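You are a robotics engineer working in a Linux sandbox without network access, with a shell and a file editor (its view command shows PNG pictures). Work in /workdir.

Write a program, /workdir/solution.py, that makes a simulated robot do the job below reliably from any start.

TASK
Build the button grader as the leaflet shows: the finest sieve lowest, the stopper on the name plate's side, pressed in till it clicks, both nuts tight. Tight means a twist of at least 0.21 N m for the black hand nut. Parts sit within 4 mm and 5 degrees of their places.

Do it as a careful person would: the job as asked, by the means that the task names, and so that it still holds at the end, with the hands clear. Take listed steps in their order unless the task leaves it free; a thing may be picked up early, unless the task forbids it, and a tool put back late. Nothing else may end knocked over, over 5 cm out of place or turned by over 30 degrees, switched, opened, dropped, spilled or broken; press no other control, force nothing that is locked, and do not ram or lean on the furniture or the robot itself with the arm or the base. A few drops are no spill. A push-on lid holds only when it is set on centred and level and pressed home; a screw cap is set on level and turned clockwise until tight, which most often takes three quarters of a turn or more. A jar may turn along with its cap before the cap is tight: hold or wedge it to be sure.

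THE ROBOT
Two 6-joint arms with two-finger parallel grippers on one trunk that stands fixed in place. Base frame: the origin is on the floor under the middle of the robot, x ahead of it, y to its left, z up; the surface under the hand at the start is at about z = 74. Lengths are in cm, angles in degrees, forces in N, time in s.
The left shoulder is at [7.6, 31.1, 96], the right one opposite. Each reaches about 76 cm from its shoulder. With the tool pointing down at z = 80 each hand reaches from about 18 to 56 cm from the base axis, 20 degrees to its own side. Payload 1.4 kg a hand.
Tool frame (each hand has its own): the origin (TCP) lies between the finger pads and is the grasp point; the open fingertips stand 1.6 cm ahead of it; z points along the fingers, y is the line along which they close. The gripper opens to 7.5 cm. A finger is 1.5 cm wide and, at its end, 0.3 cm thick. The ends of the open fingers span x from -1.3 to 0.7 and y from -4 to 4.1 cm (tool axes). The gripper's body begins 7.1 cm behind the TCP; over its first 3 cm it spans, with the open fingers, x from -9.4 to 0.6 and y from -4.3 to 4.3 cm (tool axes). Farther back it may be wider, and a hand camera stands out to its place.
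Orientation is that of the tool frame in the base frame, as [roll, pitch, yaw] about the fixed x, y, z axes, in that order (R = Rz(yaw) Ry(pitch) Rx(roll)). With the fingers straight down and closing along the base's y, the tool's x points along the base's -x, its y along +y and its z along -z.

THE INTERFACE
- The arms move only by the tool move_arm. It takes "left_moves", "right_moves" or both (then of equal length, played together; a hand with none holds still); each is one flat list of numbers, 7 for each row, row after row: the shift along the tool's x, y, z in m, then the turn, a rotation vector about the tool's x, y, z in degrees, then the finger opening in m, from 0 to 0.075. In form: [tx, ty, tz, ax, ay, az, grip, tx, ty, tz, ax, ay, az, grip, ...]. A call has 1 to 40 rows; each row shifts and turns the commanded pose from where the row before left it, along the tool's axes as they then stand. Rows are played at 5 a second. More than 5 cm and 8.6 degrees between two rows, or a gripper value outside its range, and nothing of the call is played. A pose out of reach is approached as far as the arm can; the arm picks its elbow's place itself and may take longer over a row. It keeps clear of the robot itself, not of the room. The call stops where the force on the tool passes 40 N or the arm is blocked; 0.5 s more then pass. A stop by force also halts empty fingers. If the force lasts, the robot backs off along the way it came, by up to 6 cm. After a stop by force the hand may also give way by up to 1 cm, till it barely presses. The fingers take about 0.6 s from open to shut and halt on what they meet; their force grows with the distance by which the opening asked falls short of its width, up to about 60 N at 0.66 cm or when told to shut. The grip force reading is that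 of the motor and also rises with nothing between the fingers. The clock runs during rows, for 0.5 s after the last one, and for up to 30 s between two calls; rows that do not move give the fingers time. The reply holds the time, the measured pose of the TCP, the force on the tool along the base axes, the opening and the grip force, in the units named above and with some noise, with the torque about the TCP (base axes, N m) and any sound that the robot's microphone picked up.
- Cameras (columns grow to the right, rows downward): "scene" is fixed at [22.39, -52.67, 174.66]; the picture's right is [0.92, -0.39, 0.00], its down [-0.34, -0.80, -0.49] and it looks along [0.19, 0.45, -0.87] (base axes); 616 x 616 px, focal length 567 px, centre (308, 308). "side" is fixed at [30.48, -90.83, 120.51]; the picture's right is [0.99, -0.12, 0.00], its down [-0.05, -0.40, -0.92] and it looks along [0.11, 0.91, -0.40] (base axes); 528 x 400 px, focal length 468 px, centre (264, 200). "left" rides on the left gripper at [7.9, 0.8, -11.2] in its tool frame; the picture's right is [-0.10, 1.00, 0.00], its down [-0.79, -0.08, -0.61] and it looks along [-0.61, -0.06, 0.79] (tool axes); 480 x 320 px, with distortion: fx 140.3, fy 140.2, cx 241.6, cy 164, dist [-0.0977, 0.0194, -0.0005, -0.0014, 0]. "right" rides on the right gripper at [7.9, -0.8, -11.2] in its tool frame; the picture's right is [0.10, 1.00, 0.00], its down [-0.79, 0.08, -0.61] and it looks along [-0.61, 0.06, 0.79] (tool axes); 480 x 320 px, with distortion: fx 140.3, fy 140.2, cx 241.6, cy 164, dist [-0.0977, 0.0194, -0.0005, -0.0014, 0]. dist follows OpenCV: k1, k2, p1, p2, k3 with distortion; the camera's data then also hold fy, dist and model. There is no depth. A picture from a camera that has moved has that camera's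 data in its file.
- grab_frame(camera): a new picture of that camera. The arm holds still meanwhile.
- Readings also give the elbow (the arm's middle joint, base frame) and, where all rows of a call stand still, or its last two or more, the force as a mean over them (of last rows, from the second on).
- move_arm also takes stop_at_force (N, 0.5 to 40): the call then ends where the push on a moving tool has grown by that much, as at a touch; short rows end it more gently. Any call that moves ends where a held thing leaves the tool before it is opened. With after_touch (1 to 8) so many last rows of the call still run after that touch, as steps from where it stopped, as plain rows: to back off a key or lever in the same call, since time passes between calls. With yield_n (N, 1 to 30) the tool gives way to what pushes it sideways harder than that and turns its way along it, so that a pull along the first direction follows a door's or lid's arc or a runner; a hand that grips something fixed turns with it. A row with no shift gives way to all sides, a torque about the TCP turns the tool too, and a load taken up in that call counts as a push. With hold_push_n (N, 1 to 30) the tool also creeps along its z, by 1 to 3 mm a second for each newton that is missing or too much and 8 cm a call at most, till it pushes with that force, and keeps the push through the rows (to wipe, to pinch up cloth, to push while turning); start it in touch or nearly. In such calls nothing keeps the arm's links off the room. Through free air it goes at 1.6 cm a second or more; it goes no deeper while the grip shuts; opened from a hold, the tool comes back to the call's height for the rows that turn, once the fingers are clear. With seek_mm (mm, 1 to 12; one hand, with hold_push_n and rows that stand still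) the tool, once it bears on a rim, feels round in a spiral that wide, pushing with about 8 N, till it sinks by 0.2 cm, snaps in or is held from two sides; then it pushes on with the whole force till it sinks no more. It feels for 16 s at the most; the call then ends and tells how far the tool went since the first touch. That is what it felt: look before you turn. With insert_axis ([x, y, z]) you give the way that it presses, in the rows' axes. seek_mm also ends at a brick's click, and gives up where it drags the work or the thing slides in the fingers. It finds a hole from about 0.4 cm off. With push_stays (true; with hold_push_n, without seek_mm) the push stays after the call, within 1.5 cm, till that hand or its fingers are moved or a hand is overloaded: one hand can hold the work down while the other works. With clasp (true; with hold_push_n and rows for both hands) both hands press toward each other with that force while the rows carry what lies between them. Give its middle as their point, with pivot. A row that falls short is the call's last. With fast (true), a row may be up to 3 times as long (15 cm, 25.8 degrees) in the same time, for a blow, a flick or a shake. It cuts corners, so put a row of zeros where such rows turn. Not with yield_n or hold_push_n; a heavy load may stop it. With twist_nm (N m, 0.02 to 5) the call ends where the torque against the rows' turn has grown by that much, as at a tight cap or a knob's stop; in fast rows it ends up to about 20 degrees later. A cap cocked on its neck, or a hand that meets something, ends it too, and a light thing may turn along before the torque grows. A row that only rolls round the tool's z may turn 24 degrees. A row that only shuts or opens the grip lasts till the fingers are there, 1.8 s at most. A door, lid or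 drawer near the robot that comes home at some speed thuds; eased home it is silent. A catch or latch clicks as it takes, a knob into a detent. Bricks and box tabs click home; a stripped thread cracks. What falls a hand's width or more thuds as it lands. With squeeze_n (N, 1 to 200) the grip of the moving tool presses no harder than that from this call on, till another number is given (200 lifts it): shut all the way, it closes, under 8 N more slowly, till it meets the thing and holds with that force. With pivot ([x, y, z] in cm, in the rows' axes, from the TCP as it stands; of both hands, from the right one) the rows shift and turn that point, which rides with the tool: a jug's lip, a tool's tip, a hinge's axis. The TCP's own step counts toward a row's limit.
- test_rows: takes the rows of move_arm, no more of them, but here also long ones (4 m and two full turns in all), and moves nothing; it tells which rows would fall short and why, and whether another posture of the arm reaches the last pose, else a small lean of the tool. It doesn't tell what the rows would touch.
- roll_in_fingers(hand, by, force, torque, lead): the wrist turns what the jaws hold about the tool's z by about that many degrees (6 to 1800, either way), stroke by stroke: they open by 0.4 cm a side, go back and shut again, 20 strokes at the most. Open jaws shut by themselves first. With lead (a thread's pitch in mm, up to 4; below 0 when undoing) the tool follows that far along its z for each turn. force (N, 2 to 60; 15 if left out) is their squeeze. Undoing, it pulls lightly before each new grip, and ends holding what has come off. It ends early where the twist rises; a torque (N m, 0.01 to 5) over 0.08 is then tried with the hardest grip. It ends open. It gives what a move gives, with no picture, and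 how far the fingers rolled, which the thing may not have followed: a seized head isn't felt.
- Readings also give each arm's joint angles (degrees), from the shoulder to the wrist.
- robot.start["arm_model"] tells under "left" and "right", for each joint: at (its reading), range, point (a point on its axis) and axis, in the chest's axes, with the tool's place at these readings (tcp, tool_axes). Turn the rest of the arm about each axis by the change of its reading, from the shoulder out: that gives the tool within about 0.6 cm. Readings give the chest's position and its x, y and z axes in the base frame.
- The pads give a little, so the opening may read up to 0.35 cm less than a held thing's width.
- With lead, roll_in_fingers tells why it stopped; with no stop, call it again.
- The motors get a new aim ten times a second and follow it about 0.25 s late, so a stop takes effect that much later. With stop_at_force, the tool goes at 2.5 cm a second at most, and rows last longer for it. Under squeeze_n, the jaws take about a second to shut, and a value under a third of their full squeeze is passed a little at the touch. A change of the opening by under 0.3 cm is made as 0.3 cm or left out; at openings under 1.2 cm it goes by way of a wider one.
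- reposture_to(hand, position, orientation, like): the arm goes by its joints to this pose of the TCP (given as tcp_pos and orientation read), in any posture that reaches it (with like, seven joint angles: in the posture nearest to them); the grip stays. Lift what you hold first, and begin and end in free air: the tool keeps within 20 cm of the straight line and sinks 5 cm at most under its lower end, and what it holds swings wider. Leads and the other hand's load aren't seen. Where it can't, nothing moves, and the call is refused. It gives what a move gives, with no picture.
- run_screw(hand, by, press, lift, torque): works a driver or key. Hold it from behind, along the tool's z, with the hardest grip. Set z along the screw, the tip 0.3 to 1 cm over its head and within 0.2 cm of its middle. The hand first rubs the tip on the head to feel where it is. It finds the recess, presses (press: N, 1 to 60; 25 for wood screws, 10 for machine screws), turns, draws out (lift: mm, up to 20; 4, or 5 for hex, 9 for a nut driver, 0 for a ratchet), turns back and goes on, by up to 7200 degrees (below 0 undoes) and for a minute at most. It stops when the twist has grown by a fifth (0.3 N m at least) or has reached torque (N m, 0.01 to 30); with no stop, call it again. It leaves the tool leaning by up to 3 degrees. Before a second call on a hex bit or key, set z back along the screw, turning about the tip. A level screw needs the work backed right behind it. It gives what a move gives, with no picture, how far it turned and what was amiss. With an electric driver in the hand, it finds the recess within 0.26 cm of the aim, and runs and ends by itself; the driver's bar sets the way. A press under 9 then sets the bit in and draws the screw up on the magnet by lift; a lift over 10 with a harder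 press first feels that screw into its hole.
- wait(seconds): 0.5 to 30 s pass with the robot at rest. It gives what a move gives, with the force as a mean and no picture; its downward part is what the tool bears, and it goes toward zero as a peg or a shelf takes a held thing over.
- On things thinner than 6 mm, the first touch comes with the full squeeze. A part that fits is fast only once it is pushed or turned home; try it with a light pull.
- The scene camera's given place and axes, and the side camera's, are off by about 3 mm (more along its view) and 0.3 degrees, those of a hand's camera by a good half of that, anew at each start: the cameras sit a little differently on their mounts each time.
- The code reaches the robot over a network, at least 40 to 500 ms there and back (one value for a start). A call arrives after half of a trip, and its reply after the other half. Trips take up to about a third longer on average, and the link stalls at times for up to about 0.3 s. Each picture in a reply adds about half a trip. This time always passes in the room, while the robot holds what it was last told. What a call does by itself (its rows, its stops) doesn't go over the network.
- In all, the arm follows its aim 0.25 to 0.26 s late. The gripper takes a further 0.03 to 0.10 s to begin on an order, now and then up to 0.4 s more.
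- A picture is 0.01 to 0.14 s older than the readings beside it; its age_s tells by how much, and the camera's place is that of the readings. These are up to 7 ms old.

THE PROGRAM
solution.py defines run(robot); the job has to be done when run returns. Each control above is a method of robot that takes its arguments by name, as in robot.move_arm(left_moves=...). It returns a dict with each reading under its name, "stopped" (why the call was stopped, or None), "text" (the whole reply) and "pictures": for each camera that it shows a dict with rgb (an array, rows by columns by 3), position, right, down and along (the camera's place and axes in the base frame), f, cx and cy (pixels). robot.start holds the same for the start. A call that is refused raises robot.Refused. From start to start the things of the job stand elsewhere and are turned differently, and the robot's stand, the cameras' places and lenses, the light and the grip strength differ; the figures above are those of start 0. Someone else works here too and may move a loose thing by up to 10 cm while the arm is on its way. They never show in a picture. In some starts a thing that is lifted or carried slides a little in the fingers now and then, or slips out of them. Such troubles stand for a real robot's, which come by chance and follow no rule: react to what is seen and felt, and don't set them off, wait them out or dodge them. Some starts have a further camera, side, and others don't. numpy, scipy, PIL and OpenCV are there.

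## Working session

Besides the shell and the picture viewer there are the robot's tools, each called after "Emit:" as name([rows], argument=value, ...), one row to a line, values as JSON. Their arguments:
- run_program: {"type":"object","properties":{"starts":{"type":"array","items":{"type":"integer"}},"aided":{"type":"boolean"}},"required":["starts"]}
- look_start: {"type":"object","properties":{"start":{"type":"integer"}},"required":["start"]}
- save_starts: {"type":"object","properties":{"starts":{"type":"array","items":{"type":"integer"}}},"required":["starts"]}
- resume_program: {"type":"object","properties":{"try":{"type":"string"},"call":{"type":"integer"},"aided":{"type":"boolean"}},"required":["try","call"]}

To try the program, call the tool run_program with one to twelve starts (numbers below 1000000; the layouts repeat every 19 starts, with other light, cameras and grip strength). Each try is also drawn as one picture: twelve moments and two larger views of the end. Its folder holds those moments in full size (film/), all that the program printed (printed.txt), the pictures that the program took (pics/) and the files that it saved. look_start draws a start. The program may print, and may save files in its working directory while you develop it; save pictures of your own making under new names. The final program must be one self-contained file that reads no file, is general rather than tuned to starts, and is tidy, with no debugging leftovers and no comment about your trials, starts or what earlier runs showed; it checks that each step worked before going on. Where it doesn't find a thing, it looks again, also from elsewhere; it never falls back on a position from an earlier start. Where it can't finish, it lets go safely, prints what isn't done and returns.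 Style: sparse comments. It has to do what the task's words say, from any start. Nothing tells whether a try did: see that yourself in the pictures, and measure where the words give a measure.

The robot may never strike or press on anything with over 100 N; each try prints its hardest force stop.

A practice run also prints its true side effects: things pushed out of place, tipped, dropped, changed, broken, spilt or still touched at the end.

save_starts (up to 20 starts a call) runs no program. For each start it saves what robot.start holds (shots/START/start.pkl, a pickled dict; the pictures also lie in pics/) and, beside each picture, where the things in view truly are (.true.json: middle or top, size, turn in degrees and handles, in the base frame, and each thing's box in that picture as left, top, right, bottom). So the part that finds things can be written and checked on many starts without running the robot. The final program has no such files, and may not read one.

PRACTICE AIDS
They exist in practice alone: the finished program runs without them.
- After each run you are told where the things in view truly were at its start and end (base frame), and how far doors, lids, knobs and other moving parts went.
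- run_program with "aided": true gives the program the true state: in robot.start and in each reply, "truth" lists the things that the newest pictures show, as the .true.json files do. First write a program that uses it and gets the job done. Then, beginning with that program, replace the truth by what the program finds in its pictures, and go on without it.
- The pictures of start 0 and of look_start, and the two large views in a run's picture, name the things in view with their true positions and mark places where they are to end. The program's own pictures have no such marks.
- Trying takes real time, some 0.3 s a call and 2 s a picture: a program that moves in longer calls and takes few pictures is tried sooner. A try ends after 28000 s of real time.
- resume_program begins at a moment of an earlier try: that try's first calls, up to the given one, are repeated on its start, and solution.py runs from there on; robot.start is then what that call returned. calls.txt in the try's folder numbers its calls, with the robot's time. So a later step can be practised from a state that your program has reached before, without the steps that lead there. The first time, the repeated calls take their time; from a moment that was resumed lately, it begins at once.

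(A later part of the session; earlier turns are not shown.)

```bash
cd /workdir && cat src/e_find.py src/f_arm.py src/g_world.py
```

```text
# ---------------------------------------------------------------- finding things

# Height of the top face, its paints, and the turn after which it looks the same.
LOOKS = dict({kind: (3.0, (kind,), 90) for kind in TRAYS}, white=(3.0, ("white", "floor"), 90),
             base=(3.3, ("walnut", "frame"), 180), lid=(1.8, ("pine", "handle"), 180), bar=(1.2, ("bar",), 180),
             stopper=(2.1, ("orange",), 1), nut=(1.6, ("nut", "brass"), 1), buffer=(1.0, ("rubber",), 1))


@functools.lru_cache(None)
def stencils(kind, yaw, cell):
    """Seen from above: the weights of each paint of a thing, then of the table round it."""
    n = int((norm(SHAPES[kind].high[:2]) + 1.5) / cell)
    P, eye = grid(np.arange(-n, n + 1) * cell, np.arange(-n, n + 1) * cell, TABLE), np.array([0, 0, 3e3])
    paint = cast(eye, unit(P.reshape(-1, 3) - eye), [Body(flat(0, 0, TABLE, yaw), kind=kind)])[1].reshape(P.shape[:2])
    away = cv2.distanceTransform((paint == 0).astype(np.uint8), cv2.DIST_L2, 3) * cell
    masks = [paint == PAINT[name] for name in LOOKS[kind][1]] + [(away > 0.35) & (away < 1.25)]
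    return np.float32([mask[::-1, ::-1] / mask.sum() for mask in masks])


def resemblance(view, kind, P, cell):
    """For each point of a grid: how much the picture looks like a thing there, at which yaw, and the view's say."""
    _, paints, period = LOOKS[kind]
    tone, shown = view.sample(P)
    size = [fft.next_fast_len(n + 64, True) for n in shown.shape]
    maps = fft.rfft2(np.float32([likeness(tone, PAINT[name]) * shown for name in paints + ("table",)]).round(3), size)
    best, turn = np.zeros((2,) + shown.shape)
    for yaw in range(0, period, 6 if kind == "bar" else 10):
        weights = stencils(kind, yaw, cell)
        n = weights.shape[1] // 2
        *fills, margin = fft.irfft2(maps * fft.rfft2(weights, size), size)[:, n:n + P.shape[0], n:n + P.shape[1]]
        score = fills[0] * (0.5 + fills[-1] if len(fills) > 1 else 1) * (0.15 + margin)
        best, turn = np.maximum(best, score), np.where(score > best, yaw, turn)
    return best, turn, shown * (view.focal[0] / norm(P - view.camera.W[:3, 3])) ** 2


def candidates(views, kind, others, count):
    """Likely places of a kind of thing, each with the view that shows it; those on which the views agree come first."""
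    cell = 0.45 if SHAPES[kind].radius > 3 else 0.3
    P = grid(np.arange(10, 92, cell), np.arange(-62, 82, cell), TABLE + LOOKS[kind][0])
    scores, turns, says = np.stack([resemblance(view, kind, P, cell) for view in views], 1)
    for body in others:
        scores[:, (np.abs(apply(inv(body.W), P)[..., :2]) < body.shape.high[:2] + 0.5).all(-1)] = 0
    agreed = (says * [cv2.dilate(score, np.ones((9, 9))) for score in scores]).sum(0) / (says.sum(0) + 5)
    found = []
    for view, score, turn in zip(views, scores * agreed, turns):
        for _ in range(count):
            k = np.unravel_index(score.argmax(), score.shape)
            if score[k] > 0.003:
                found.append((score[k], view, flat(*P[k][:2], TABLE, turn[k])))
            score[norm(P - P[k]) < 1 + SHAPES[kind].high[1]] = 0
    return [entry[1:] for entry in sorted(found, key=lambda entry: -entry[0])]


def unexplained(view, kind, scene, table):
    """For every other pixel: the depth of the known scene, and how much better a kind of thing suits its colour."""
    tone, P, eye = tones(view.rgb[::2, ::2]) - view.light, view.rays(2), view.camera.W[:3, 3]
    depth, paint, slope = view.expect(P, scene)
    own = np.max([likeness(tone, PAINT[name], s) for name in LOOKS[kind][1] for s in (0, 0.5, 1)], 0)
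    own *= lookup(table, eye + unit(P - eye) * depth[..., None]) > 0
    return depth, cv2.GaussianBlur(own - likeness(tone, paint, slope), (3, 3), 0)


def tumbled(views, kind, still, table, start):
    """Poses at any height and lean in which a thing covers unexplained colour, bred from random ones near the start."""
    shape, random = SHAPES[kind], np.random.default_rng(len(still))
    core = random.uniform(shape.low, shape.high, (3000, 3))
    core = core[np.any([(core @ normals.T < offsets - 0.15).all(1) for normals, offsets, paint in shape.solids
                        if list(PAINTS)[paint] in LOOKS[kind][1]], 0)][:70]
    charts = [(view, *unexplained(view, kind, still, table)) for view in views]

    def worth(places, turns):
        P = places[:, None] + core @ turns.transpose(0, 2, 1)
        total = -20 * np.maximum(TABLE - P[..., 2], 0)
        for view, depth, gain in charts:
            uv = view.project(P)
            v, u = np.moveaxis(np.clip(np.round(uv[..., ::-1] / 2).astype(int), 0, np.array(gain.shape) - 1), -1, 0)
            total += gain[v, u] * view.inside(uv) * (norm(P - view.camera.W[:3, 3]) < depth[v, u] + 0.5)
        return total.mean(1) - 0.1 * np.maximum(norm(places[:, :2] - start[:2]) - 15, 0)

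    def turning(count, sigma):
        return Rotation.from_rotvec(random.normal(0, sigma, (count, 3)), degrees=True).as_matrix()

    places = np.c_[random.normal(start[:2], 8, (30000, 2)), TABLE + np.minimum(random.exponential(5, 30000), 24)]
    turns = turning(30000, (22, 22, 0)) @ turning(30000, (0, 0, 180))
    values = np.concatenate([worth(places[k:k + 3000], turns[k:k + 3000]) for k in range(0, 30000, 3000)])
    best = np.argsort(-values)[:60]
    places, turns, values = places[best], turns[best], values[best]
    for sigma in np.geomspace(2, 0.15, 30):
        near = np.repeat(places, 30, 0) + random.normal(0, sigma * 0.6, (1800, 3))
        turned = turning(1800, 6 * sigma) @ np.repeat(turns, 30, 0)
        brood = worth(near, turned).reshape(60, 30)
        better, child = brood.max(1) > values, np.arange(60) * 30 + brood.argmax(1)
        places[better], turns[better], values[better] = near[child[better]], turned[child[better]], brood.max(1)[better]
    found = []
    for k in np.argsort(-values):
        if all(norm(places[k] - W[:3, 3]) + 0.1 * norm(rotvec(turns[k].T @ W[:3, :3])[:2]) > 2 for W in found):
            found.append(pose(places[k], turns[k]))
    return found[:5]


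# ---------------------------------------------------------------- an arm with soft, sticking joints

STICKING = np.array([0.42, 0.65, 0.5, 0.38, 0.35, 0.36])
JITTER = np.array([0.1, 0.18, 0.24, 0.2, 0.14, 0.12])
JOINT_SETS = np.array(list(itertools.product((0, 1), repeat=6)))
STIFFNESS = np.radians([80, 80, 80, 10, 10, 10])
BACKLASH = 0.18
WEIGHTS = dict(dict.fromkeys(TRAYS, 1.2), lid=1.0, bar=1.2)
WOBBLE = np.array([0.08] * 3 + [0.15] * 3)
STRIDE = np.array([2.6, 2.6, 2.2, 6.5, 5.0, 5.0])
ARM_BALLS = [(1, (0, 0, 20), 4.5), (2, (0, 0, 0), 5.0), (2, (3, 0, 3), 4.7)] + [(2, (x, 0, 6), 4.2) for x in range(6, 23, 3)] \
    + [(2, (24.5, 0, 6), 4.8), (3, (3.7, 0, 0), 4.2), (3, (4, 0, 3.5), 4.2), (3, (7.4, 0, 3.5), 4.2), (3, (7.2, 0, 7.3), 3.6),
       (4, (0, 0, 0), 4.2)]


@functools.lru_cache(None)
def tool_balls(width):
    """Balls (x, y, z, radius) that fill the gripper and its camera."""
    balls = [(-4.4, 0, z, 3.4) for z in (-12, -15)] + [(0.5, 0, -12.5, 1.6), (3, 0, -13, 1.5), (5.5, 0, -13, 1.5)]
    balls += [(8.5, y, -12, 1.7) for y in (-0.8, 0.8)]
    balls += [(x, y, -8.5, 1.5) for x in (-8.1, -5.6, -3.2, -0.7) for y in (-2.9, -1, 1, 2.9)]
    for z, r in ((1.35, 0.25), (0.3, 0.35), (-1, 0.5), (-2.4, 0.7), (-4, 0.95), (-5.8, 1.15)):
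        far = max(-1.3 - 1.2 * (1.6 - z), -9.4) + r
        balls += [(x, s * (width / 2 + r), z, r) for x in np.linspace(far, 0.7 - r, 2 + int(-far / 2)) for s in (1, -1)]
    return np.array(balls)


def read_pose(reply, name):
    return pose(reply[name + "_tcp_pos"], Rotation.from_euler("xyz", reply[name + "_orientation"], degrees=True).as_matrix())


class Arm:
    def __init__(self, name, belief, start):
        self.name, self.belief, self.side = name, belief, 1 if name == "left" else -1
        self.origin = pose(np.round(start["chest position"]) + (6, 30 * self.side, 0))
        self.shoulder = Body(self.origin @ twist(np.array([0, 0, 0, 0, -0.8, 0])))
        self.linkage = Linkage(self.shoulder)
        self.hand = Body(parent=self.linkage)
        self.command = read_pose(start, name)
        self.camera = Body(inv(self.command) @ camera_pose(start["pictures"][name]), self.hand)
        belief.reset(self.shoulder, (1.2, 0.4, 0.3, 0.3, 0.6, 0.3))
        belief.reset(self.linkage, (0.4, 0.5, 0.7, 3, 2, 3, 0, 0.03, 0.03, 0.2, 0.4, 0))
        belief.reset(self.hand, WOBBLE)
        belief.reset(self.camera, [0.17] * 3 + [0.2] * 3)
        self.linkage.set(joint_angles(inv(self.origin) @ self.command))
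        self.pushing, self.grip, self.last_grip, self.held, self.failed = np.zeros(6), 7.5, 7.5, None, []
        self.adrift, self.trail = False, np.zeros((0, 6))
        self.forget()
        self.read(start)

    def read(self, reply, route=()):
        """Takes in a reply; the first joint's link trails its motor by a backlash."""
        before = self.linkage.q
        q = joint_angles(inv(self.origin) @ read_pose(reply, self.name))
        turn = before[0]
        if len(route):
            turn = route[-1][0]
        q[0] = np.clip(turn, q[0] - BACKLASH, q[0] + BACKLASH)
        keep = np.exp(-norm(q - before) / 25 - 0.1 * (len(route) > 0))
        self.hand.T = twist(keep * untwist(self.hand.T))
        self.belief.loosen(self.hand, WOBBLE * np.sqrt(1 - keep ** 2), keep)
        self.linkage.set(q)
        self.width, self.torque = reply[self.name + "_gripper_width"], np.array(reply[self.name + "_torque"])
        self.hand.shape = gripper_shape(round(self.width, 1))

    @property
    def place(self):
        return coordinates(self.hand.W)

    @property
    def lag(self):
        """How far the joints stand behind their command."""
        return joint_angles(inv(self.origin) @ self.command) - self.linkage.q

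    def rough_angles(self, T):
        return joint_angles(inv(self.shoulder.W) @ T @ inv(self.hand.T))

    def angles(self, T):
        """The joint readings at which the tool is truly at T."""
        return self.linkage.read_angles(self.rough_angles(T))

    def jacobian(self, point):
        """Shift of a point that rides on the tool, and turn, for a degree of each joint."""
        motion = self.linkage.motion()[:, :6]
        return np.vstack([motion[:3] + np.cross(motion[3:].T, point).T, np.degrees(motion[3:])])

    def lead_for(self, q, force):
        """By how much the command must lead each joint for the tool to bear its load and push with this force."""
        frames = link_frames(q)
        axes = np.stack([frame[..., :3, axis] for frame, axis in zip(frames, AXES)], -2)
        points = np.stack([frame[..., :3, 3] for frame in frames[:6]], -2)
        moments = np.cross(frames[6][..., None, :3, 3] - points, force)
        if self.held:
            moments += np.cross((frames[6] @ self.held.T)[..., None, :3, 3] - points, WEIGHTS.get(self.held.kind, 0.15) * UP)
        return (axes * moments).sum(-1) / 100 / STIFFNESS

    def give(self, q, push):
        """How far the command must lie beyond the tool for a push downward."""
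        return norm((link_frames(q + self.lead_for(q, -push * UP))[-1] - link_frames(q)[-1])[..., :3, 3])

    def trim(self, T, weights):
        """Joint angles that come near T by moving only the joints that gain more than they jitter, and the error now."""
        J = self.jacobian((self.held or self.hand).W[:3, 3]) * np.array(weights)[:, None]
        error = J @ (self.angles(T) - self.linkage.q)
        some = J * JOINT_SETS[:, None]
        steps = np.linalg.solve(some.transpose(0, 2, 1) @ some + 5e-4 * np.eye(6), (error @ some)[..., None])[..., 0]
        cost = norm(steps @ J.T - error) ** 2 + 5e-4 * norm(steps) ** 2 + JOINT_SETS @ (norm(J.T) * JITTER) ** 2
        return self.linkage.q + steps[cost.argmin()], norm(error)

    def frames(self, q):
        return [self.shoulder.W @ frame for frame in link_frames(self.linkage.true_angles(q))]

    def balls(self, q, width, load=None):
        frames, tool = self.frames(q), tool_balls(round(width, 1))
        if load is not None:
            tool = np.vstack([tool, np.c_[load, np.zeros(len(load))]])
        links = np.stack([frames[k][..., :3, :] @ np.r_[centre, 1] for k, centre, _ in ARM_BALLS], -2)
        hand = np.einsum("...ij,nj->...ni", frames[-1][..., :3, :3], tool[:, :3]) + frames[-1][..., None, :3, 3]
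        return np.concatenate([links, hand], -2), np.r_[[ball[2] for ball in ARM_BALLS], tool[:, 3]]

    def route(self, places, pace=1.0):
        """Joint angles, row by row, along straight legs through the places."""
        here, route = self.place, []
        for there in places:
            count = int(1.3 * norm((there - here) / STRIDE) / pace) + 1
            s = np.arange(1, count + 1) / count
            s -= 0.1 * np.sin(2 * np.pi * s) * (count > 3)
            route += list(self.angles(tool_poses(here + s[:, None] * (there - here))))
            here = there
        return route

    def rows(self, route, force):
        """Rows (in cm) whose command leads each joint by as much as it sticks; a joint that is to stay is not led."""
        rows = [[0] * 6 + [self.grip]] * 2 * (self.grip != self.last_grip)
        last, command, self.pushing, self.last_grip = self.linkage.q, self.command, np.zeros(6), self.grip
        for q in route:
            self.pushing = np.clip(self.pushing + (q - last) / 0.12, -1, 1)
            self.force += unit(force - self.force) * min(norm(force - self.force), 3.0)
            aim = q + self.lead[:, 0] + self.pushing * self.lead[:, 1] + self.lead_for(q, self.force)
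            target, last = self.origin @ link_frames(np.clip(aim, LOWEST - 1.5, HIGHEST + 1.5))[-1], q
            step = untwist(inv(command) @ target)
            for left in range(int(max(norm(step[:3]) / 4.5, norm(step[3:]) / 8)) + 1, 0, -1):
                step = untwist(inv(command) @ target) / left
                rows.append([*step, self.grip])
                command = command @ twist(step)
        return rows + [[0] * 6 + [self.grip]]

    def forget(self):
        """The lead that each joint needs has a steady part and one against the way it moves."""
        self.lead, self.lead_cov, self.force = np.c_[np.zeros(6), STICKING], np.zeros((6, 2, 2)), np.zeros(3)
        self.unsettle(3, 0.7)

    def unsettle(self, steady, sticking=0.0):
        self.lead_cov += np.diag([steady, sticking]) ** 2 * JITTER[:, None, None] ** 2

    def learn(self, before):
        """After a move through free air: a Kalman step on the leads."""
        moved = self.linkage.q - before
        self.unsettle(min(0.3 + 0.05 * norm(moved), 2.5), min(0.08 + 0.01 * norm(moved), 0.5))
        way = np.where(np.abs(self.pushing) > 0.95, self.pushing * (moved * self.pushing > -0.05),
                       np.sign(moved) * (np.abs(moved) > 0.25) * (norm(moved) < 3))
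        shown = np.c_[np.abs(way), way]
        link = np.einsum("jab,jb->ja", self.lead_cov, shown)
        gain = link / ((link * shown).sum(1) + JITTER ** 2)[:, None]
        surprise = self.lag - self.lead_for(self.linkage.q, self.force) - (self.lead * shown).sum(1)
        self.lead += gain * np.clip(surprise, -1.5, 1.5)[:, None]
        self.lead_cov -= gain[:, :, None] * link[:, None]
        self.lead = np.c_[np.clip(self.lead[:, 0], -2.5, 2.5), np.clip(self.lead[:, 1], 0.5 * STICKING, 1.7 * STICKING)]


# ---------------------------------------------------------------- the room as the robot knows it

FLAT = np.array([1, 1, 0.02, 0.1, 0.1, 3])
FREE = np.array([1, 1, 1, 4, 4, 4])
WIDE, NARROW = (20, 12, 7, 4, 2.5), (8, 4, 2.5)
MISTAKES = dict(bar=(pose((2.5, 0, 0)), pose((-2.5, 0, 0))), lid=(flat(0, 0, 0, 90), flat(0, 0, 0, -90)))
Fit = collections.namedtuple("Fit", "score merit thing")
MAP_X, MAP_Y = np.arange(0.0, 100), np.arange(-70.0, 90)
# The shelf that carries the arms.
SHELF_EDGE, SHELF_TOP = 16.0, 85.6
SHELF = Body(shape=Shape(hulls=[list(itertools.product((0, SHELF_EDGE), (-43, 43), (79.6, SHELF_TOP)))]))


class World:
    def __init__(self, robot):
        self.robot, self.belief, self.things, self.views = robot, Belief(), [], []
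        self.arms = {name: Arm(name, self.belief, robot.start) for name in HANDS}
        self.cameras = {name: arm.camera for name, arm in self.arms.items()}
        for name, picture in robot.start["pictures"].items():
            if name not in self.cameras:
                self.cameras[name] = Body(camera_pose(picture))
                self.belief.reset(self.cameras[name], (0.4, 0.4, 0.7, 0.35, 0.35, 0.35))
        self.table = self.tall = self.support = None
        self.lost, self.latched = {}, False

    @property
    def scene(self):
        return self.things + [arm.hand for arm in self.arms.values()] + [SHELF]

    @property
    def standing(self):
        return [thing for thing in self.things if thing.chain()[-1].kind]

    def all(self, kind):
        return [thing for thing in self.things if thing.kind == kind]

    def other(self, arm):
        return self.arms["left" if arm.name == "right" else "right"]

    def hang(self, thing, parent, W, sigma):
        thing.parent, thing.T = parent, W if parent is None else inv(parent.W) @ W
        self.belief.reset(thing, sigma)

    def listen(self, reply):
        """Notes the sounds of the stopper going in and coming loose."""
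        for sound in re.findall(r"\b(snap|click|pop)", reply["text"].partition("heard")[2]):
            self.latched = sound != "pop"
        return reply

    def look(self, *names):
        """Takes pictures and fits all known things to them; returns the views and each thing's support."""
        views = [View(self.listen(self.robot.grab_frame(camera=name))["pictures"][name], self.cameras[name]) for name in names]
        self.support = {}
        if self.things:
            doubt = max(self.belief.doubt(view.camera, self.things[0])[3:].max() for view in views)
            self.support = self.belief.fit(views, self.things, self.scene, WIDE if doubt > 1.2 else NARROW)
        for name, view in zip(names, views):
            view.measure_light(self.scene)
            self.views.append((name, view, view.camera.W, {arm: (arm.linkage.q, arm.hand.shape) for arm in self.arms.values()}))
        del self.views[:-20]
        return views, self.support

    def recall(self, count):
        """The last views with the grippers as they then stood; those of the survey are placed anew."""
        recalled = []
        for name, view, W, postures in self.views[-count:]:
            hands = {arm.name: Body(arm.frames(q)[-1], shape=shape) for arm, (q, shape) in postures.items()}
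            if self.table is None:
                W = hands[name].W @ self.cameras[name].T if name in hands else self.cameras[name].W
            view = copy.copy(view)
            view.camera, view.robot = Body(W), [*hands.values(), SHELF]
            recalled.append(view)
        return recalled

    def judge(self, kind, W, views, still, free=False):
        """The best fit that begins at W or at a place easily mistaken for it."""
        fits = [fit_alone(Body(W, kind=kind), views, still, free)]
        if fits[0].score > 0.5:
            fits += [fit_alone(Body(fits[0].thing.W @ T, kind=kind), views, still, free) for T in MISTAKES.get(kind, ())]
        return max(fits, key=lambda fit: fit.merit + 0.1 * (fit is fits[0]))

    def has_rival(self, thing):
        """Whether the last view shows the thing better at another place."""
        views, still = self.recall(1), [other for other in self.standing if other is not thing]
        own = self.judge(thing.kind, thing.W, views, still)
        off = inv(own.thing.W) @ thing.W
        if norm(off[:3, 3]) > 0.8 or thing.kind == "lid" and abs(yaw_of(off)) > 45:
            return True
        rivals = [self.judge(thing.kind, W, views, still) for _, W in candidates(views, thing.kind, still, 2)
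                  if norm((W - thing.W)[:3, 3]) < 14]
        return any(rival.score > max(own.score + 0.1, 1) and norm((rival.thing.W - own.thing.W)[:3, 3]) > 0.6 for rival in rivals)

    def turn_round(self, thing, views):
        """Settles which way round the name plate or the lid's hole is."""
        turned = Body(thing.W @ flat(0, 0, 0, 180), kind=thing.kind)
        still = [other for other in self.standing if other is not thing]
        if sum(view.prefers(still + [turned], still + [thing], thing)[0] for view in views) > 0:
            self.hang(thing, None, turned.W, 0.2 * freedom(thing))

    def flat_fits(self, kind, views):
        fits, still = [], self.standing
        for first, W in candidates(views, kind, still, 3):
            if all(norm((W - fit.thing.W)[:3, 3]) > 2 or fit.score < 1 for fit in fits):
                fits.append(self.judge(kind, W, sharpest(views, W, first), still))
                if len(fits) == 10 or sum(fit.score > 1.5 for fit in fits) == KIT[kind] - len(self.all(kind)):
                    break
        return fits

    def free_fit(self, kind, views, lost, more):
        """The best fit for a thing that was lost, and may have come to rest there or on other things near by."""
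        still, places, random = self.standing, [lost] + more, np.random.default_rng(len(views))
        if SHAPES[kind].radius > 3:
            places += tumbled(sharpest(views, flat(*lost[:2, 3], TABLE)), kind, still, self.table, lost[:3, 3])
        fits = [self.judge(kind, W, sharpest(views, W), still, True) for W in places]
        for k in range(24 * (SHAPES[kind].radius > 3)):
            W = sorted(fits, key=lambda fit: -fit.merit)[k % 3].thing.W @ twist(random.normal(0, FREE * (1.3, 1.3, 1, 2, 2, 1)))
            fits.append(fit_alone(Body(W, kind=kind), sharpest(views, W), still, True))
        W = max(fits, key=lambda fit: fit.merit).thing.W
        return self.judge(kind, flat(*W[:2, 3], TABLE, yaw_of(W)) if on_table(W) else W, sharpest(views, W), still, not on_table(W))

    def weed(self, count):
        """Drops the things that the last views do not bear out."""
        views = self.recall(count)
        for thing in list(self.things):
            others = [other for other in self.things if other is not thing]
            if fit_alone(Body(thing.W, kind=thing.kind), sharpest(views, thing.W), others, False).score < 0.6:
                self.things = others

    def search(self, kinds, count, least=1.0):
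        """Looks in the last views for the missing things of these kinds."""
        views = self.recall(count)
        for kind in (kind for kind in kinds if len(self.all(kind)) < KIT[kind]):
            fits = sorted(self.flat_fits(kind, views), key=lambda fit: -fit.merit)
            if kind in self.lost and not (fits and fits[0].score > 1.5):
                large = SHAPES[kind].radius > 3
                free = self.free_fit(kind, views, self.lost[kind], [fit.thing.W for fit in fits[:2] if large])
                fits = [free] if large else fits + [free]
            for score, _, thing in fits:
                twins = self.all(kind)
                if score > least and len(twins) < KIT[kind] and all(norm((thing.W - twin.W)[:3, 3]) > 2 for twin in twins):
                    self.things.append(thing)
                    self.belief.reset(thing, 0.7 * freedom(thing))
                    if kind in ("base", "lid"):
                        self.turn_round(thing, views)

    def map_table(self):
        """Where the bare table is, and how far each spot is from tall things behind the work."""
        P = grid(MAP_X, MAP_Y, TABLE)
        yes, no = np.zeros((2,) + P.shape[:2])
        for view in self.recall(len(self.views)):
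            tone, shown = view.sample(P)
            weight = shown * view.bare_table(P, self.things) / norm(P - view.camera.W[:3, 3]) ** 2
            like = likeness(tone * (0.7, 1, 1), PAINT["table"]) > 0.25
            yes, no = yes + weight * like, no + weight * ~like
        table = yes > 0.6 * no
        for thing in self.things:
            table |= (np.abs(apply(inv(thing.W), P)[..., :2]) < thing.shape.high[:2] + 0.5).all(-1)
        foreign = cv2.morphologyEx(np.uint8(~table), cv2.MORPH_OPEN, np.ones((6, 6)))
        self.table = cv2.distanceTransform(1 - foreign, cv2.DIST_L2, 5) - 1
        self.tall = cv2.distanceTransform(1 - foreign * (P[..., 0] > 50), cv2.DIST_L2, 5) - 0.5


def on_table(W):
    return W[2, 3] < TABLE + 0.6 and lean_of(W) < 3


def freedom(thing):
    return (FLAT if on_table(thing.W) else FREE) * (1, 1, 1, 1, 1, 1.5 * (thing.shape.radius > 3))


def fit_alone(thing, views, still, free):
    """Fits a proposed thing, flat or free to lean; its score is over 1 where edges and colours both agree."""
    own, scene, edges = Belief(), still + [thing], np.zeros(2)
    own.reset(thing, 2 * (FREE if free else FLAT) * (1, 1, 1, 1, 1, 1.5 * (thing.shape.radius > 3)))
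    for k, some in enumerate([views] if free else [[view] for view in views]):
        own.loosen(thing, 0.15 * FLAT)
        edges += own.fit(some, [thing], scene, (4, 2.5) if k else (10, 6, 4, 2.5))[thing]
    colours = sum(view.prefers(scene, still, thing) for view in views)
    scores = edges[1] / (edges[0] + 8) / 0.45, colours[0] / (colours[1] + 10) / 0.2
    return Fit(min(scores), 2 * scores[0] + min(scores[1], 2), thing)


def sharpest(views, W, first=None):
    return sorted(views, key=lambda view: blur(view, W) * (view is not first))[:4]


def blur(view, W):
    """Centimetres to a pixel at a place; huge where the view does not hold it."""
    Q = apply(inv(view.camera.W), W[:3, 3])
    return norm(Q) / view.focal[0] if Q[2] > 2 and view.inside(view.lens(Q)) else 1e3


def lookup(chart, P):
    i, j = (np.clip(np.round(P[..., k] - axis[0]).astype(int), 0, len(axis) - 1) for k, axis in enumerate((MAP_X, MAP_Y)))
    return chart[i, j]
```

```bash
cd /workdir && cat src/h_plan.py src/i_moves.py; python3 my/lg.py 048_start82 'stops so far|STATE|reach|stack true' | grep -n -B25 -A6 "would not go in" | cut -c1-200
```

```text
# ---------------------------------------------------------------- planning

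TRUNK = [(np.eye(4), (0, SHELF_EDGE, 43, 1.2, 79.3, SHELF_TOP + 0.8))] + [(pose((0, y, 0)), (6, 0, 0, 6.5, 85, 104)) for y in (30, -30)]
# Width of the place where a thing is held, and the opening that goes round it.
WIDTHS = dict({kind: (0.8, 2.8) for kind in TRAYS}, lid=(2.1, 4.2), bar=(2.2, 4.2), buffer=(2.15, 4.0),
              nut=(2.9, 4.8), stopper=(2.95, 4.8))
Grasp = collections.namedtuple("Grasp", "T family opening width cost skew", defaults=[0])


def hold(x, y, tip, heading, tilt):
    """The tool pose whose pads meet the upright line at (x, y) and reach down to the height tip."""
    across = -0.3 + 0.016 * tilt
    drop = ((0.7 if tilt > 0 else -1.3) - across) * np.sin(np.radians(tilt))
    return tool_poses((x, y, tip + drop, heading, tilt, 0)) @ pose((-across, 0, -1.6))


def askew(T, angle):
    return pose(T[:3, 3], rot(angle * UP) @ T[:3, :3]) if angle else T


def over(T, height):
    """Tool poses drawn up: straight, or along the fingers where these lean away from the camera."""
    T = T.copy()
    T[..., :3, 3] += height * np.where(T[..., 2:3, 0] > 0.1, T[..., :3, 2] / T[..., 2:3, 2], UP)
    return T


@functools.lru_cache(None)
def grasps(kind):
    """Ways to hold a thing; those of one family differ only by a turn that leaves the thing the same."""
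    found, (width, opening) = [], WIDTHS[kind]
    for tilt in range(-30, 56, 5):
        cost = (max(abs(tilt - 12) - 8, 0) / 14) ** 2
        if kind in TRAYS:
            for way, s, quarter in itertools.product((1, -1), (-3, -1.5, 0, 1.5), range(4)):
                T = flat(0, 0, 0, 90 * quarter) @ hold(s, 5.29 * way, max(1.25, 0.07 * tilt - 1.9), 0, tilt)
                found.append(Grasp(T, (tilt, way, s), opening, width, cost + 0.1 * s * s))
        elif kind == "lid":
            for way, s in itertools.product((0, 180), (-1.5, 0, 1.5)):
                found.append(Grasp(flat(0, 0, 0, way) @ hold(s, 0, 1.7, 0, tilt), (tilt, way, s), opening, width, cost + 0.1 * s * s))
            found += [Grasp(hold(0, 0, 1.7, way, tilt), (tilt, way), 7.5, 5.9, cost + 1) for way in (90, -90)]
        elif kind == "bar":
            for way, s in itertools.product((0, 180), (-4, -2, 0, 2)):
                found.append(Grasp(flat(0, 0, 0, way) @ hold(s, 0, 0.15, 0, tilt), (tilt, s), opening, width, cost + 0.08 * s * s))
        else:
            tip = dict(buffer=0.15, nut=0.4, stopper=1.05)[kind]
            found += [Grasp(hold(0, 0, tip, heading, tilt), tilt, opening, width, cost) for heading in range(0, 360, 10)]
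    return found


def load_points(kind, in_hand):
    shape = SHAPES[kind]
    return apply(in_hand, shape.points[shape.rank < 80 / len(shape.points)])


def shortfall(value, need, want):
    return np.where(value < need, np.inf, np.clip((want - value) / (want - need), 0, 1) ** 2)


def slack(q):
    return np.minimum(q - LOWEST, HIGHEST - q).min(-1)


class Planner:
    """Judges the poses of one arm among the things that stand round it."""

    def __init__(self, world, arm, things=None, neighbour=True, push=0):
        self.world, self.arm, self.push = world, arm, push
        things = [thing for thing in world.things if thing.parent is not arm.hand] if things is None else things
        blocks = TRUNK + [(thing.W, block) for thing in things for block in BLOCKS[thing.kind]]
        if neighbour:
            other = world.other(arm)
            centres, radii = other.balls(other.linkage.q, other.width)
            chosen = (radii > 3) | (np.arange(len(radii)) % 3 == 0)
            blocks += [(pose(c), (0, 0, 0, r + 0.7, -r - 0.5, r + 0.5)) for c, r in zip(centres[chosen], radii[chosen])]
        self.frames = np.float32([inv(W @ pose((b[0], 0, (b[4] + b[5]) / 2))) for W, b in blocks])
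        self.sizes = np.float32([(b[1], b[2], (b[5] - b[4]) / 2, b[3]) for _, b in blocks])

    def distances(self, P, chosen=slice(None)):
        frames, sizes = self.frames[chosen], self.sizes[chosen]
        local = (np.float32(P) @ frames[:, :3, :3].reshape(-1, 3).T).reshape(len(P), -1, 3) + frames[:, :3, 3]
        x, y, z = np.moveaxis(np.abs(local) - sizes[:, :3], -1, 0)
        side = np.hypot(np.maximum(x, 0), np.maximum(y, 0)) + np.minimum(np.maximum(x, y), 0) - sizes[:, 3]
        return np.hypot(np.maximum(side, 0), np.maximum(z, 0)) + np.minimum(np.maximum(side, z), 0)

    def room(self, q, width, load=None, berth=0.0):
        """For each posture the least distance to things, to the table, and to what stands tall behind the work."""
        centres, radii = self.arm.balls(q, width, load)
        radii[:len(ARM_BALLS)] += berth
        near = self.distances(centres[:, ::7].reshape(-1, 3)).min(0) < 11
        near[0] = True
        gaps = self.distances(centres.reshape(-1, 3), near).min(1).reshape(len(q), -1) - radii
        floor = (centres[..., 2] - radii - TABLE)
        tall = np.maximum(lookup(self.world.tall, centres) - radii, floor - 28) if self.world.tall is not None else floor + 9
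        return gaps.min(1), floor, tall.min(1)

    def pose_costs(self, width, *stages):
        """How awkward each of several short moves is; a stage holds one pose of each."""
        T = np.stack(stages, 1)
        cost = np.full(len(T), np.inf)
        usable = np.flatnonzero(slack(self.arm.rough_angles(T)).min(1) > -6)
        q = self.arm.angles(T[usable])
        cost[usable] = 6 * shortfall(slack(q).min(1), 0, 14) + np.square(q[:, 0, 4:] / (55, 100)).sum(1)
        if self.push:
            cost[usable] += np.maximum(self.arm.give(q[:, 0], self.push) - 10, 0) ** 2 / 4
        eye, tip = T.mean(1)[:, :3] @ self.arm.camera.T[:, 3], T[:, 0, :3, 3]
        sight = eye[:, 0] + (tip - eye)[:, 0] * np.maximum(eye[:, 2] - SHELF_TOP, 0) / np.maximum((eye - tip)[:, 2], 0.1)
        cost += 6 * shortfall(np.where(tip[:, 2] < SHELF_TOP, sight, 99), SHELF_EDGE, SHELF_EDGE + 2)
        for failed in self.arm.failed:
            cost += 8 * np.exp(-norm((coordinates(T[:, 0]) - failed) / (4, 4, 4, 25, 15, 99)) ** 2)
        q, usable = q[np.isfinite(cost[usable])], np.flatnonzero(np.isfinite(cost))
        for k in range(0, len(usable), 60):
            gap, floor, tall = self.room(q[k:k + 60].reshape(-1, 6), width)
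            awkward = 8 * shortfall(gap, 0.15, 1.3) + 8 * shortfall(floor[:, :len(ARM_BALLS) + 7].min(1), 0.3, 1.5) + 20 * shortfall(tall, -9, 2)
            cost[usable[k:k + 60]] += awkward.reshape(-1, len(stages)).max(1)
        return cost

    def path(self, goal, width, load=None):
        """Places to pass on a clear way to the goal; they are kept, since the way in is often the way out."""
        for effort in range(4):
            places = self.search(goal, width, load, effort)
            if len(places):
                self.arm.trail = np.array([self.arm.place, *places])[::-1]
                return places
        self.arm.failed += [self.arm.place, goal]
        raise NoWay(f"no clear way for the {self.arm.name} hand")

    def search(self, goal, width, load, effort):
        """The shortest way through a random graph whose legs are checked when they are first wanted."""
        start, scale = self.arm.place, np.array([1, 1, 1, 5, 3, 2])

        def cost_of(places, need):
            q = self.arm.angles(tool_poses(places))
            gap, floor, tall = self.room(q, width, load, 1.0 - effort / 3)
            gap = np.minimum(gap, floor.min(1))
            return 6 * shortfall(gap, need, 3.0) + shortfall(slack(q), spare, 6) + 30 * shortfall(tall, -9, 3), gap

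        def passing(places):
            least = np.min([0.3 * norm(places[:, :3] - end[:3]) + own for end, own in zip(ends, need)], 0)
            return cost_of(places, np.minimum(least, 1.0 - 0.2 * effort))[0]

        def climb(place):
            """Short steps up and out of a tight place."""
            for _ in range(16):
                steps = place + random.normal(0, 0.8 * scale * (1, 1, 1, 1, 1, 0), (80, 6))
                place = steps[np.argmin(passing(steps) + passing((steps + place) / 2) - 3 * steps[:, 2])]
                yield place

        ends = np.array([goal, start])
        spare = min(0, slack(self.arm.linkage.q) - 1, max(slack(self.arm.angles(tool_poses(goal))) - 1, -3.5))
        need = np.minimum(cost_of(ends, -9)[1] - 0.15, 1.0)
        random = np.random.default_rng(effort)
        share = random.uniform(-0.1, 1.1, (260, 1)) + random.normal(0, 0.2, (260, 6))
        far = start + share * (goal - start) + random.normal((0, 0, 4, 0, 0, 0), (8, 8, 5, 15, 6, 0), (260, 6))
        near = [end + (-back * np.cos(np.radians(end[3] * turn)), -back * np.sin(np.radians(end[3] * turn)), up, 0, 0, 0)
                for end in ends for up in (0, 3, 7, 13) for back, turn in ((0, 0), (6, 0), (13, 0), (6, 1), (13, 1))]
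        close = np.repeat(ends, 150 * effort, 0)
        close += random.normal((0, 0, 2, 0, 0, 0), (5, 5, 3, 12, 8, 0), close.shape) * random.uniform(0.3, 2, (len(close), 1))
        scatter = np.vstack([near, random.permutation(np.vstack([far, close]))])
        if load is not None and effort < 2:
            scatter[:, 4:] = (start + goal)[4:] / 2
        nodes, legs = ends, []
        for end, chain in ((1, self.arm.trail), (1, [*climb(start)]), (0, [*climb(goal)])) if effort else ():
            numbers = [end, *range(len(nodes), len(nodes) + len(chain))]
            nodes, legs = np.vstack([nodes, chain]), legs + list(zip(numbers, numbers[1:]))
        nodes = np.vstack([nodes, scatter[cost_of(scatter, 1.2 - 0.2 * effort)[0] < 3 + 3 * effort][:150 + 70 * effort]])
        lengths = norm((nodes[:, None] - nodes) / scale)
        costs, checked = lengths + 5, np.zeros(lengths.shape, bool)
        for attempt in range(1200):
            for a, b in legs:
                places = np.linspace(nodes[a], nodes[b], int(lengths[a, b] / 1.2) + 3)
                costs[a, b] = costs[b, a] = costs[a, b] + 1.2 * passing(places).sum()
                checked[a, b] = checked[b, a] = True
            total, previous = dijkstra(costs * np.where(checked, 1, 1.15 + attempt / 150), indices=0, return_predecessors=True)
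            if np.isinf(total[1]):
                break
            way = [1]
            while way[-1]:
                way.append(previous[way[-1]])
            legs = [leg for leg in zip(way, way[1:]) if not checked[leg]]
            if not legs:
                return nodes[way[1:]]
        return []

    def grasp_costs(self, kind, W, rise, skews=(0,)):
        """For each family of grasps its best member on a thing at W, with the cost; a skewed grip turns the thing."""
        options, best = [grasp._replace(skew=skew, opening=min(grasp.opening + abs(skew) / 20, 7.5))
                         for grasp in grasps(kind) for skew in skews], {}
        for opening in {grasp.opening for grasp in options}:
            some = [grasp for grasp in options if grasp.opening == opening]
            T = W @ np.array([askew(grasp.T, grasp.skew) for grasp in some])
            for grasp, cost in zip(some, self.pose_costs(opening, T, over(T, rise))):
                cost += grasp.cost + (grasp.skew / 12) ** 2
                if cost < best.get(grasp.family, (np.inf,))[0]:
                    best[grasp.family] = (cost, grasp)
        return best

    def stroke_costs(self, W, rise):
        """For each tilt the grasp from which a nut at W turns clockwise best, with the cost and the angle."""
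        options, best = grasps("nut"), {}
        T = W @ np.array([grasp.T for grasp in options])
        costs = self.pose_costs(options[0].opening, T, raised(T, rise)).reshape(-1, 36)
        for steps in range(3, 12):
            worst = np.max([np.roll(costs, k, 1) for k in range(steps + 1)], 0).ravel()
            for grasp, cost in zip(options, worst + 10 * shortfall(steps, 2, 12)):
                if cost + grasp.cost < best.get(grasp.family, (np.inf,))[0]:
                    best[grasp.family] = (cost + grasp.cost, grasp, 10 * steps)
        return best

    def clear(self, kind, W):
        """Whether a thing at W would stand free on the table."""
        edges = SHAPES[kind].points[::3]
        P = apply(W, np.vstack([edges, edges[::3] / 2]))
        return self.distances(P).min() > 2.2 and lookup(self.world.table, P).min() > 2


# ---------------------------------------------------------------- moving

# Places of the left hand from which it surveys the table; the right hand's are mirrored.
SURVEY = ((24, 30, 101, 0, 6), (31, 11, 103, -35, 12), (40, 17, 103, -80, 22), (52, 27, 102, -5, 36),
          (40, 40, 101, 75, 16), (33, 50, 99, 15, 8))
REST = (24, 42, 100, 5, 8)
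# What errors in x, y, z and about them count for.
EVEN = (1, 1, 0.7, 0.08, 0.08, 0.1)


def mirrored(arm, place):
    return np.r_[place, 0] * (1, arm.side, 1, arm.side, 1, 1)


class Mover:
    def __init__(self, robot):
        self.robot, self.world = robot, World(robot)
        self.arms, self.belief = self.world.arms, self.world.belief

    def play(self, arm, route, free=True, force=(0, 0, 0), **options):
        """Plays a route of joint angles; free says that the hand touches nothing. Returns why it stopped, if it did."""
        before, rows = arm.linkage.q, np.array(arm.rows(route, force), float)
        for some in np.split(rows, range(40, len(rows), 40)):
            moves = {arm.name + "_moves": (some / (100, 100, 100, 1, 1, 1, 100)).ravel().tolist()}
            reply = self.world.listen(self.robot.move_arm(**moves, **options))
            for row in some:
                arm.command = arm.command @ twist(row[:6])
            stopped, touched = reply["stopped"], "leant on" in reply["text"]
            if stopped or touched:
                break
        arm.read(reply, route)
        self.world.other(arm).read(reply)
        if stopped:
            arm.command, arm.adrift = read_pose(reply, arm.name), True
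        if stopped or touched:
            arm.forget()
        elif free and len(route):
            arm.learn(before)
        if touched:
            raise Trouble("an arm touched something")
        if stopped and not ("twist_nm" in options and "torque" in stopped):
            raise Trouble(f"a move was stopped: {stopped}")
        return stopped

    def grip(self, arm, opening, squeeze=200):
        arm.grip = opening
        self.world.views.clear()
        self.play(arm, [], squeeze_n=squeeze)
        width = opening
        for _ in range(3):
            if abs(arm.width - width) < 0.1:
                break
            width = arm.width
            self.play(arm, [])

    def reach(self, arm, T, within=0.15, weights=EVEN):
        """Goes straight to a pose near by and corrects till the tool is there."""
        if arm.trim(T, weights)[1] > 0.8:
            self.slide(arm, T, 0.4)
        for _ in range(5):
            q, error = arm.trim(T, weights)
            if error < within or np.allclose(q, arm.linkage.q):
                break
            if error > 2.5:
                raise Trouble(f"the {arm.name} hand is held back")
            self.play(arm, [q])

    def travel(self, arm, T, opening=None):
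        load = None if arm.held is None else load_points(arm.held.kind, arm.held.T)
        width = arm.width if opening is None else max(arm.width, opening)
        places = Planner(self.world, arm).path(coordinates(T), width, load)
        arm.grip = arm.grip if opening is None else opening
        self.play(arm, arm.route(places, 1.0 if load is None else 0.7))

    def slide(self, arm, T, pace=0.4, free=True):
        self.play(arm, arm.route([coordinates(T)], pace), free)

    def rest(self, arm):
        if norm(arm.place - mirrored(arm, REST)) > 6:
            self.travel(arm, tool_poses(mirrored(arm, REST)))
        if arm.adrift:
            self.anchor(arm)

    def anchor(self, arm):
        """A stop leaves the commanded pose only roughly known; this sets it to where the arm stands."""
        name, now = arm.name, self.world.listen(self.robot.wait(seconds=0.5))
        place, angles, joints = (list(now[f"{name}_{key}"]) for key in ("tcp_pos", "orientation", "joint angles"))
        with contextlib.suppress(self.robot.Refused):
            arm.read(self.world.listen(self.robot.reposture_to(hand=name, position=place, orientation=angles, like=joints)))
            arm.command, arm.adrift = read_pose(now, name), False
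            arm.forget()

    def survey(self):
        world = self.world
        large = [kind for kind in KIT if SHAPES[kind].radius > 3 and kind != "bar"]
        world.look("scene")
        world.search(large, 1)
        for arm in self.arms.values():
            clear = arm.place + (-2, 0, max(0, 101 - arm.place[2]), 0, 0, 0)
            self.play(arm, arm.route([clear, mirrored(arm, SURVEY[0])]))
        for arm in self.arms.values():
            for place in SURVEY:
                self.play(arm, arm.route([mirrored(arm, place)]))
                world.look(arm.name)
                if len(world.things) < 3:
                    world.search(large, 1)
            self.play(arm, arm.route([mirrored(arm, REST)]))
        world.look("scene")
        world.weed(13)
        world.search(KIT, 13)
        for thing in world.all("base") + world.all("lid"):
            world.turn_round(thing, world.recall(13))
        world.map_table()
79-#203 sight red [359 263] rel [.36 -.27 7.23 -3.04 -3.24 -.01] TRUE [.16 -.13 7.2] 1.0 4 hand [-.02 .09 .12 -.62 .24 -.03]
80-#207 sight red [357 256] rel [.17 -.25 6.91 -1.72 -.59 .15] TRUE [.01 -.14 6.9] 1.0 1 hand [-.01 .1 .11 -.56 .26 -.04]
81-#207 wiggle
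82-#210 sight red [347 241] rel [.1 -.46 6.7 -1.63 -.21 .22] TRUE [.11 -.34 6.7] 1.0 1 hand [-.08 .1 .16 -.66 .55 .04]
83-#218 sight red [347 249] rel [-.33 -.5 7.82 -3.15 3.14 .11] TRUE [-.31 -.39 7.9] 1.0 4 hand [-.04 .1 .14 -.67 .52 .01]
84-#225 sight red [345 252] rel [-.3 -.46 7.69 -2.94 3.06 -.05] TRUE [-.33 -.25 7.7] .0 4 hand [-.03 .1 .12 -.62 .5 0]
85-#229 sight red [359 254] rel [.35 -.15 6.36 -.94 -.54 .3] TRUE [.36 -.03 6.3] 1.0 1 hand [-.09 .12 .12 -.39 .63 .05]
86-#229 wiggle
87-#232 sight red [346 239] rel [.15 -.49 6.23 -1.37 -.62 -.03] TRUE [.04 -.42 6.3] 1.0 1 hand [-.02 .09 .13 -.7 .49 .07]
88-#240 sight red [359 255] rel [.41 -.38 6.95 -.94 -1.27 .32] TRUE [.25 -.33 7] 1.0 1 hand [-.02 .1 .12 -.66 .52 .03]
89-#247 sight red [357 259] rel [.45 -.46 7.17 -1.11 -1.35 .29] TRUE [.33 -.39 7.2] 1.0 1 hand [-.01 .1 .11 -.61 .52 0]
90-#252 sight red [358 264] rel [.54 -.61 7.32 -1.36 -1.43 .44] TRUE [.4 -.46 7.4] 1.0 2 hand [-.02 .1 .1 -.56 .56 -.03]
91-#256 sight red [348 247] rel [.12 -.11 6.17 -.65 -.57 -.07] TRUE [0 0 6.2] 1.0 1 hand [-.01 .1 .1 -.61 .55 -.05]
92-#256 wiggle
93-#259 sight red [347 245] rel [.12 -.29 6.17 -1.32 -.25 -.11] TRUE [.01 -.14 6.2] 1.0 1 hand [-.02 .08 .15 -.93 .67 -.1]
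94-#265 sight red [345 248] rel [-.36 -.3 7.42 -2.95 3.16 -.61] TRUE [-.34 -.11 7.5] .0 4 hand [-.03 .08 .13 -.9 .8 -.12]
95-#269 sight red [350 258] rel [.09 -.01 6.44 -.75 -.1 -.17] TRUE [.06 .08 6.5] 1.0 0 hand [-.01 .09 .1 -.83 .78 -.19]
96-#269 wiggle
97-#272 sight red [343 246] rel [.03 -.25 6.32 -.79 -.19 -.31] TRUE [-.13 -.16 6.4] .0 0 hand [0 .08 .11 -.91 .91 -.13]
98-#278 sight red [360 270] rel [.51 -.46 7.58 -1.27 -1.2 .42] TRUE [.33 -.39 7.6] 1.0 1 hand [-.01 .09 .1 -.81 .93 -.11]
99-#285 sight red [360 274] rel [.65 -.77 8.11 -1.79 -1.79 -.26] TRUE [.5 -.66 8.2] .0 2 hand [-.01 .1 .1 -.72 .89 -.07]
100-#292 sight red [360 274] rel [.64 -.73 8.08 -1.66 -1.73 -.18] TRUE [.42 -.6 8.1] 1.0 2 hand [-.01 .11 .09 -.66 .88 -.05]
101-#296 sight red [348 251] rel [.12 -.12 6.47 -.72 -.38 -.16] TRUE [0 0 6.5] 1.0 0 hand [-.02 .11 .09 -.54 .93 -.1]
102-#296 wiggle
103-#299 sight red [345 247] rel [.09 -.13 6.31 -.72 -.19 -.03] TRUE [0 0 6.4] 1.0 0 hand [-.03 .1 .13 -.8 1.13 -.1]
104:#300 TROUBLE the red would not go in
105-#300 recover
106-#301 set_down [44 -8.9 -32.9]
107-#305 sight red [294 275] rel [-24.51 -3.82 3.15 .13 .05 -72.23] TRUE [-24.48 -3.85 3.2] -71.0 1 hand [-.01 .08 .12 -.84 1.13 -.19]
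108-#308 let_go
109-#311 sight red [348 324] rel [-24.53 -3.71 .02 -.06 .07 -71.81] TRUE [-24.48 -3.85 0] -71.0 0
110-#314 == red
```

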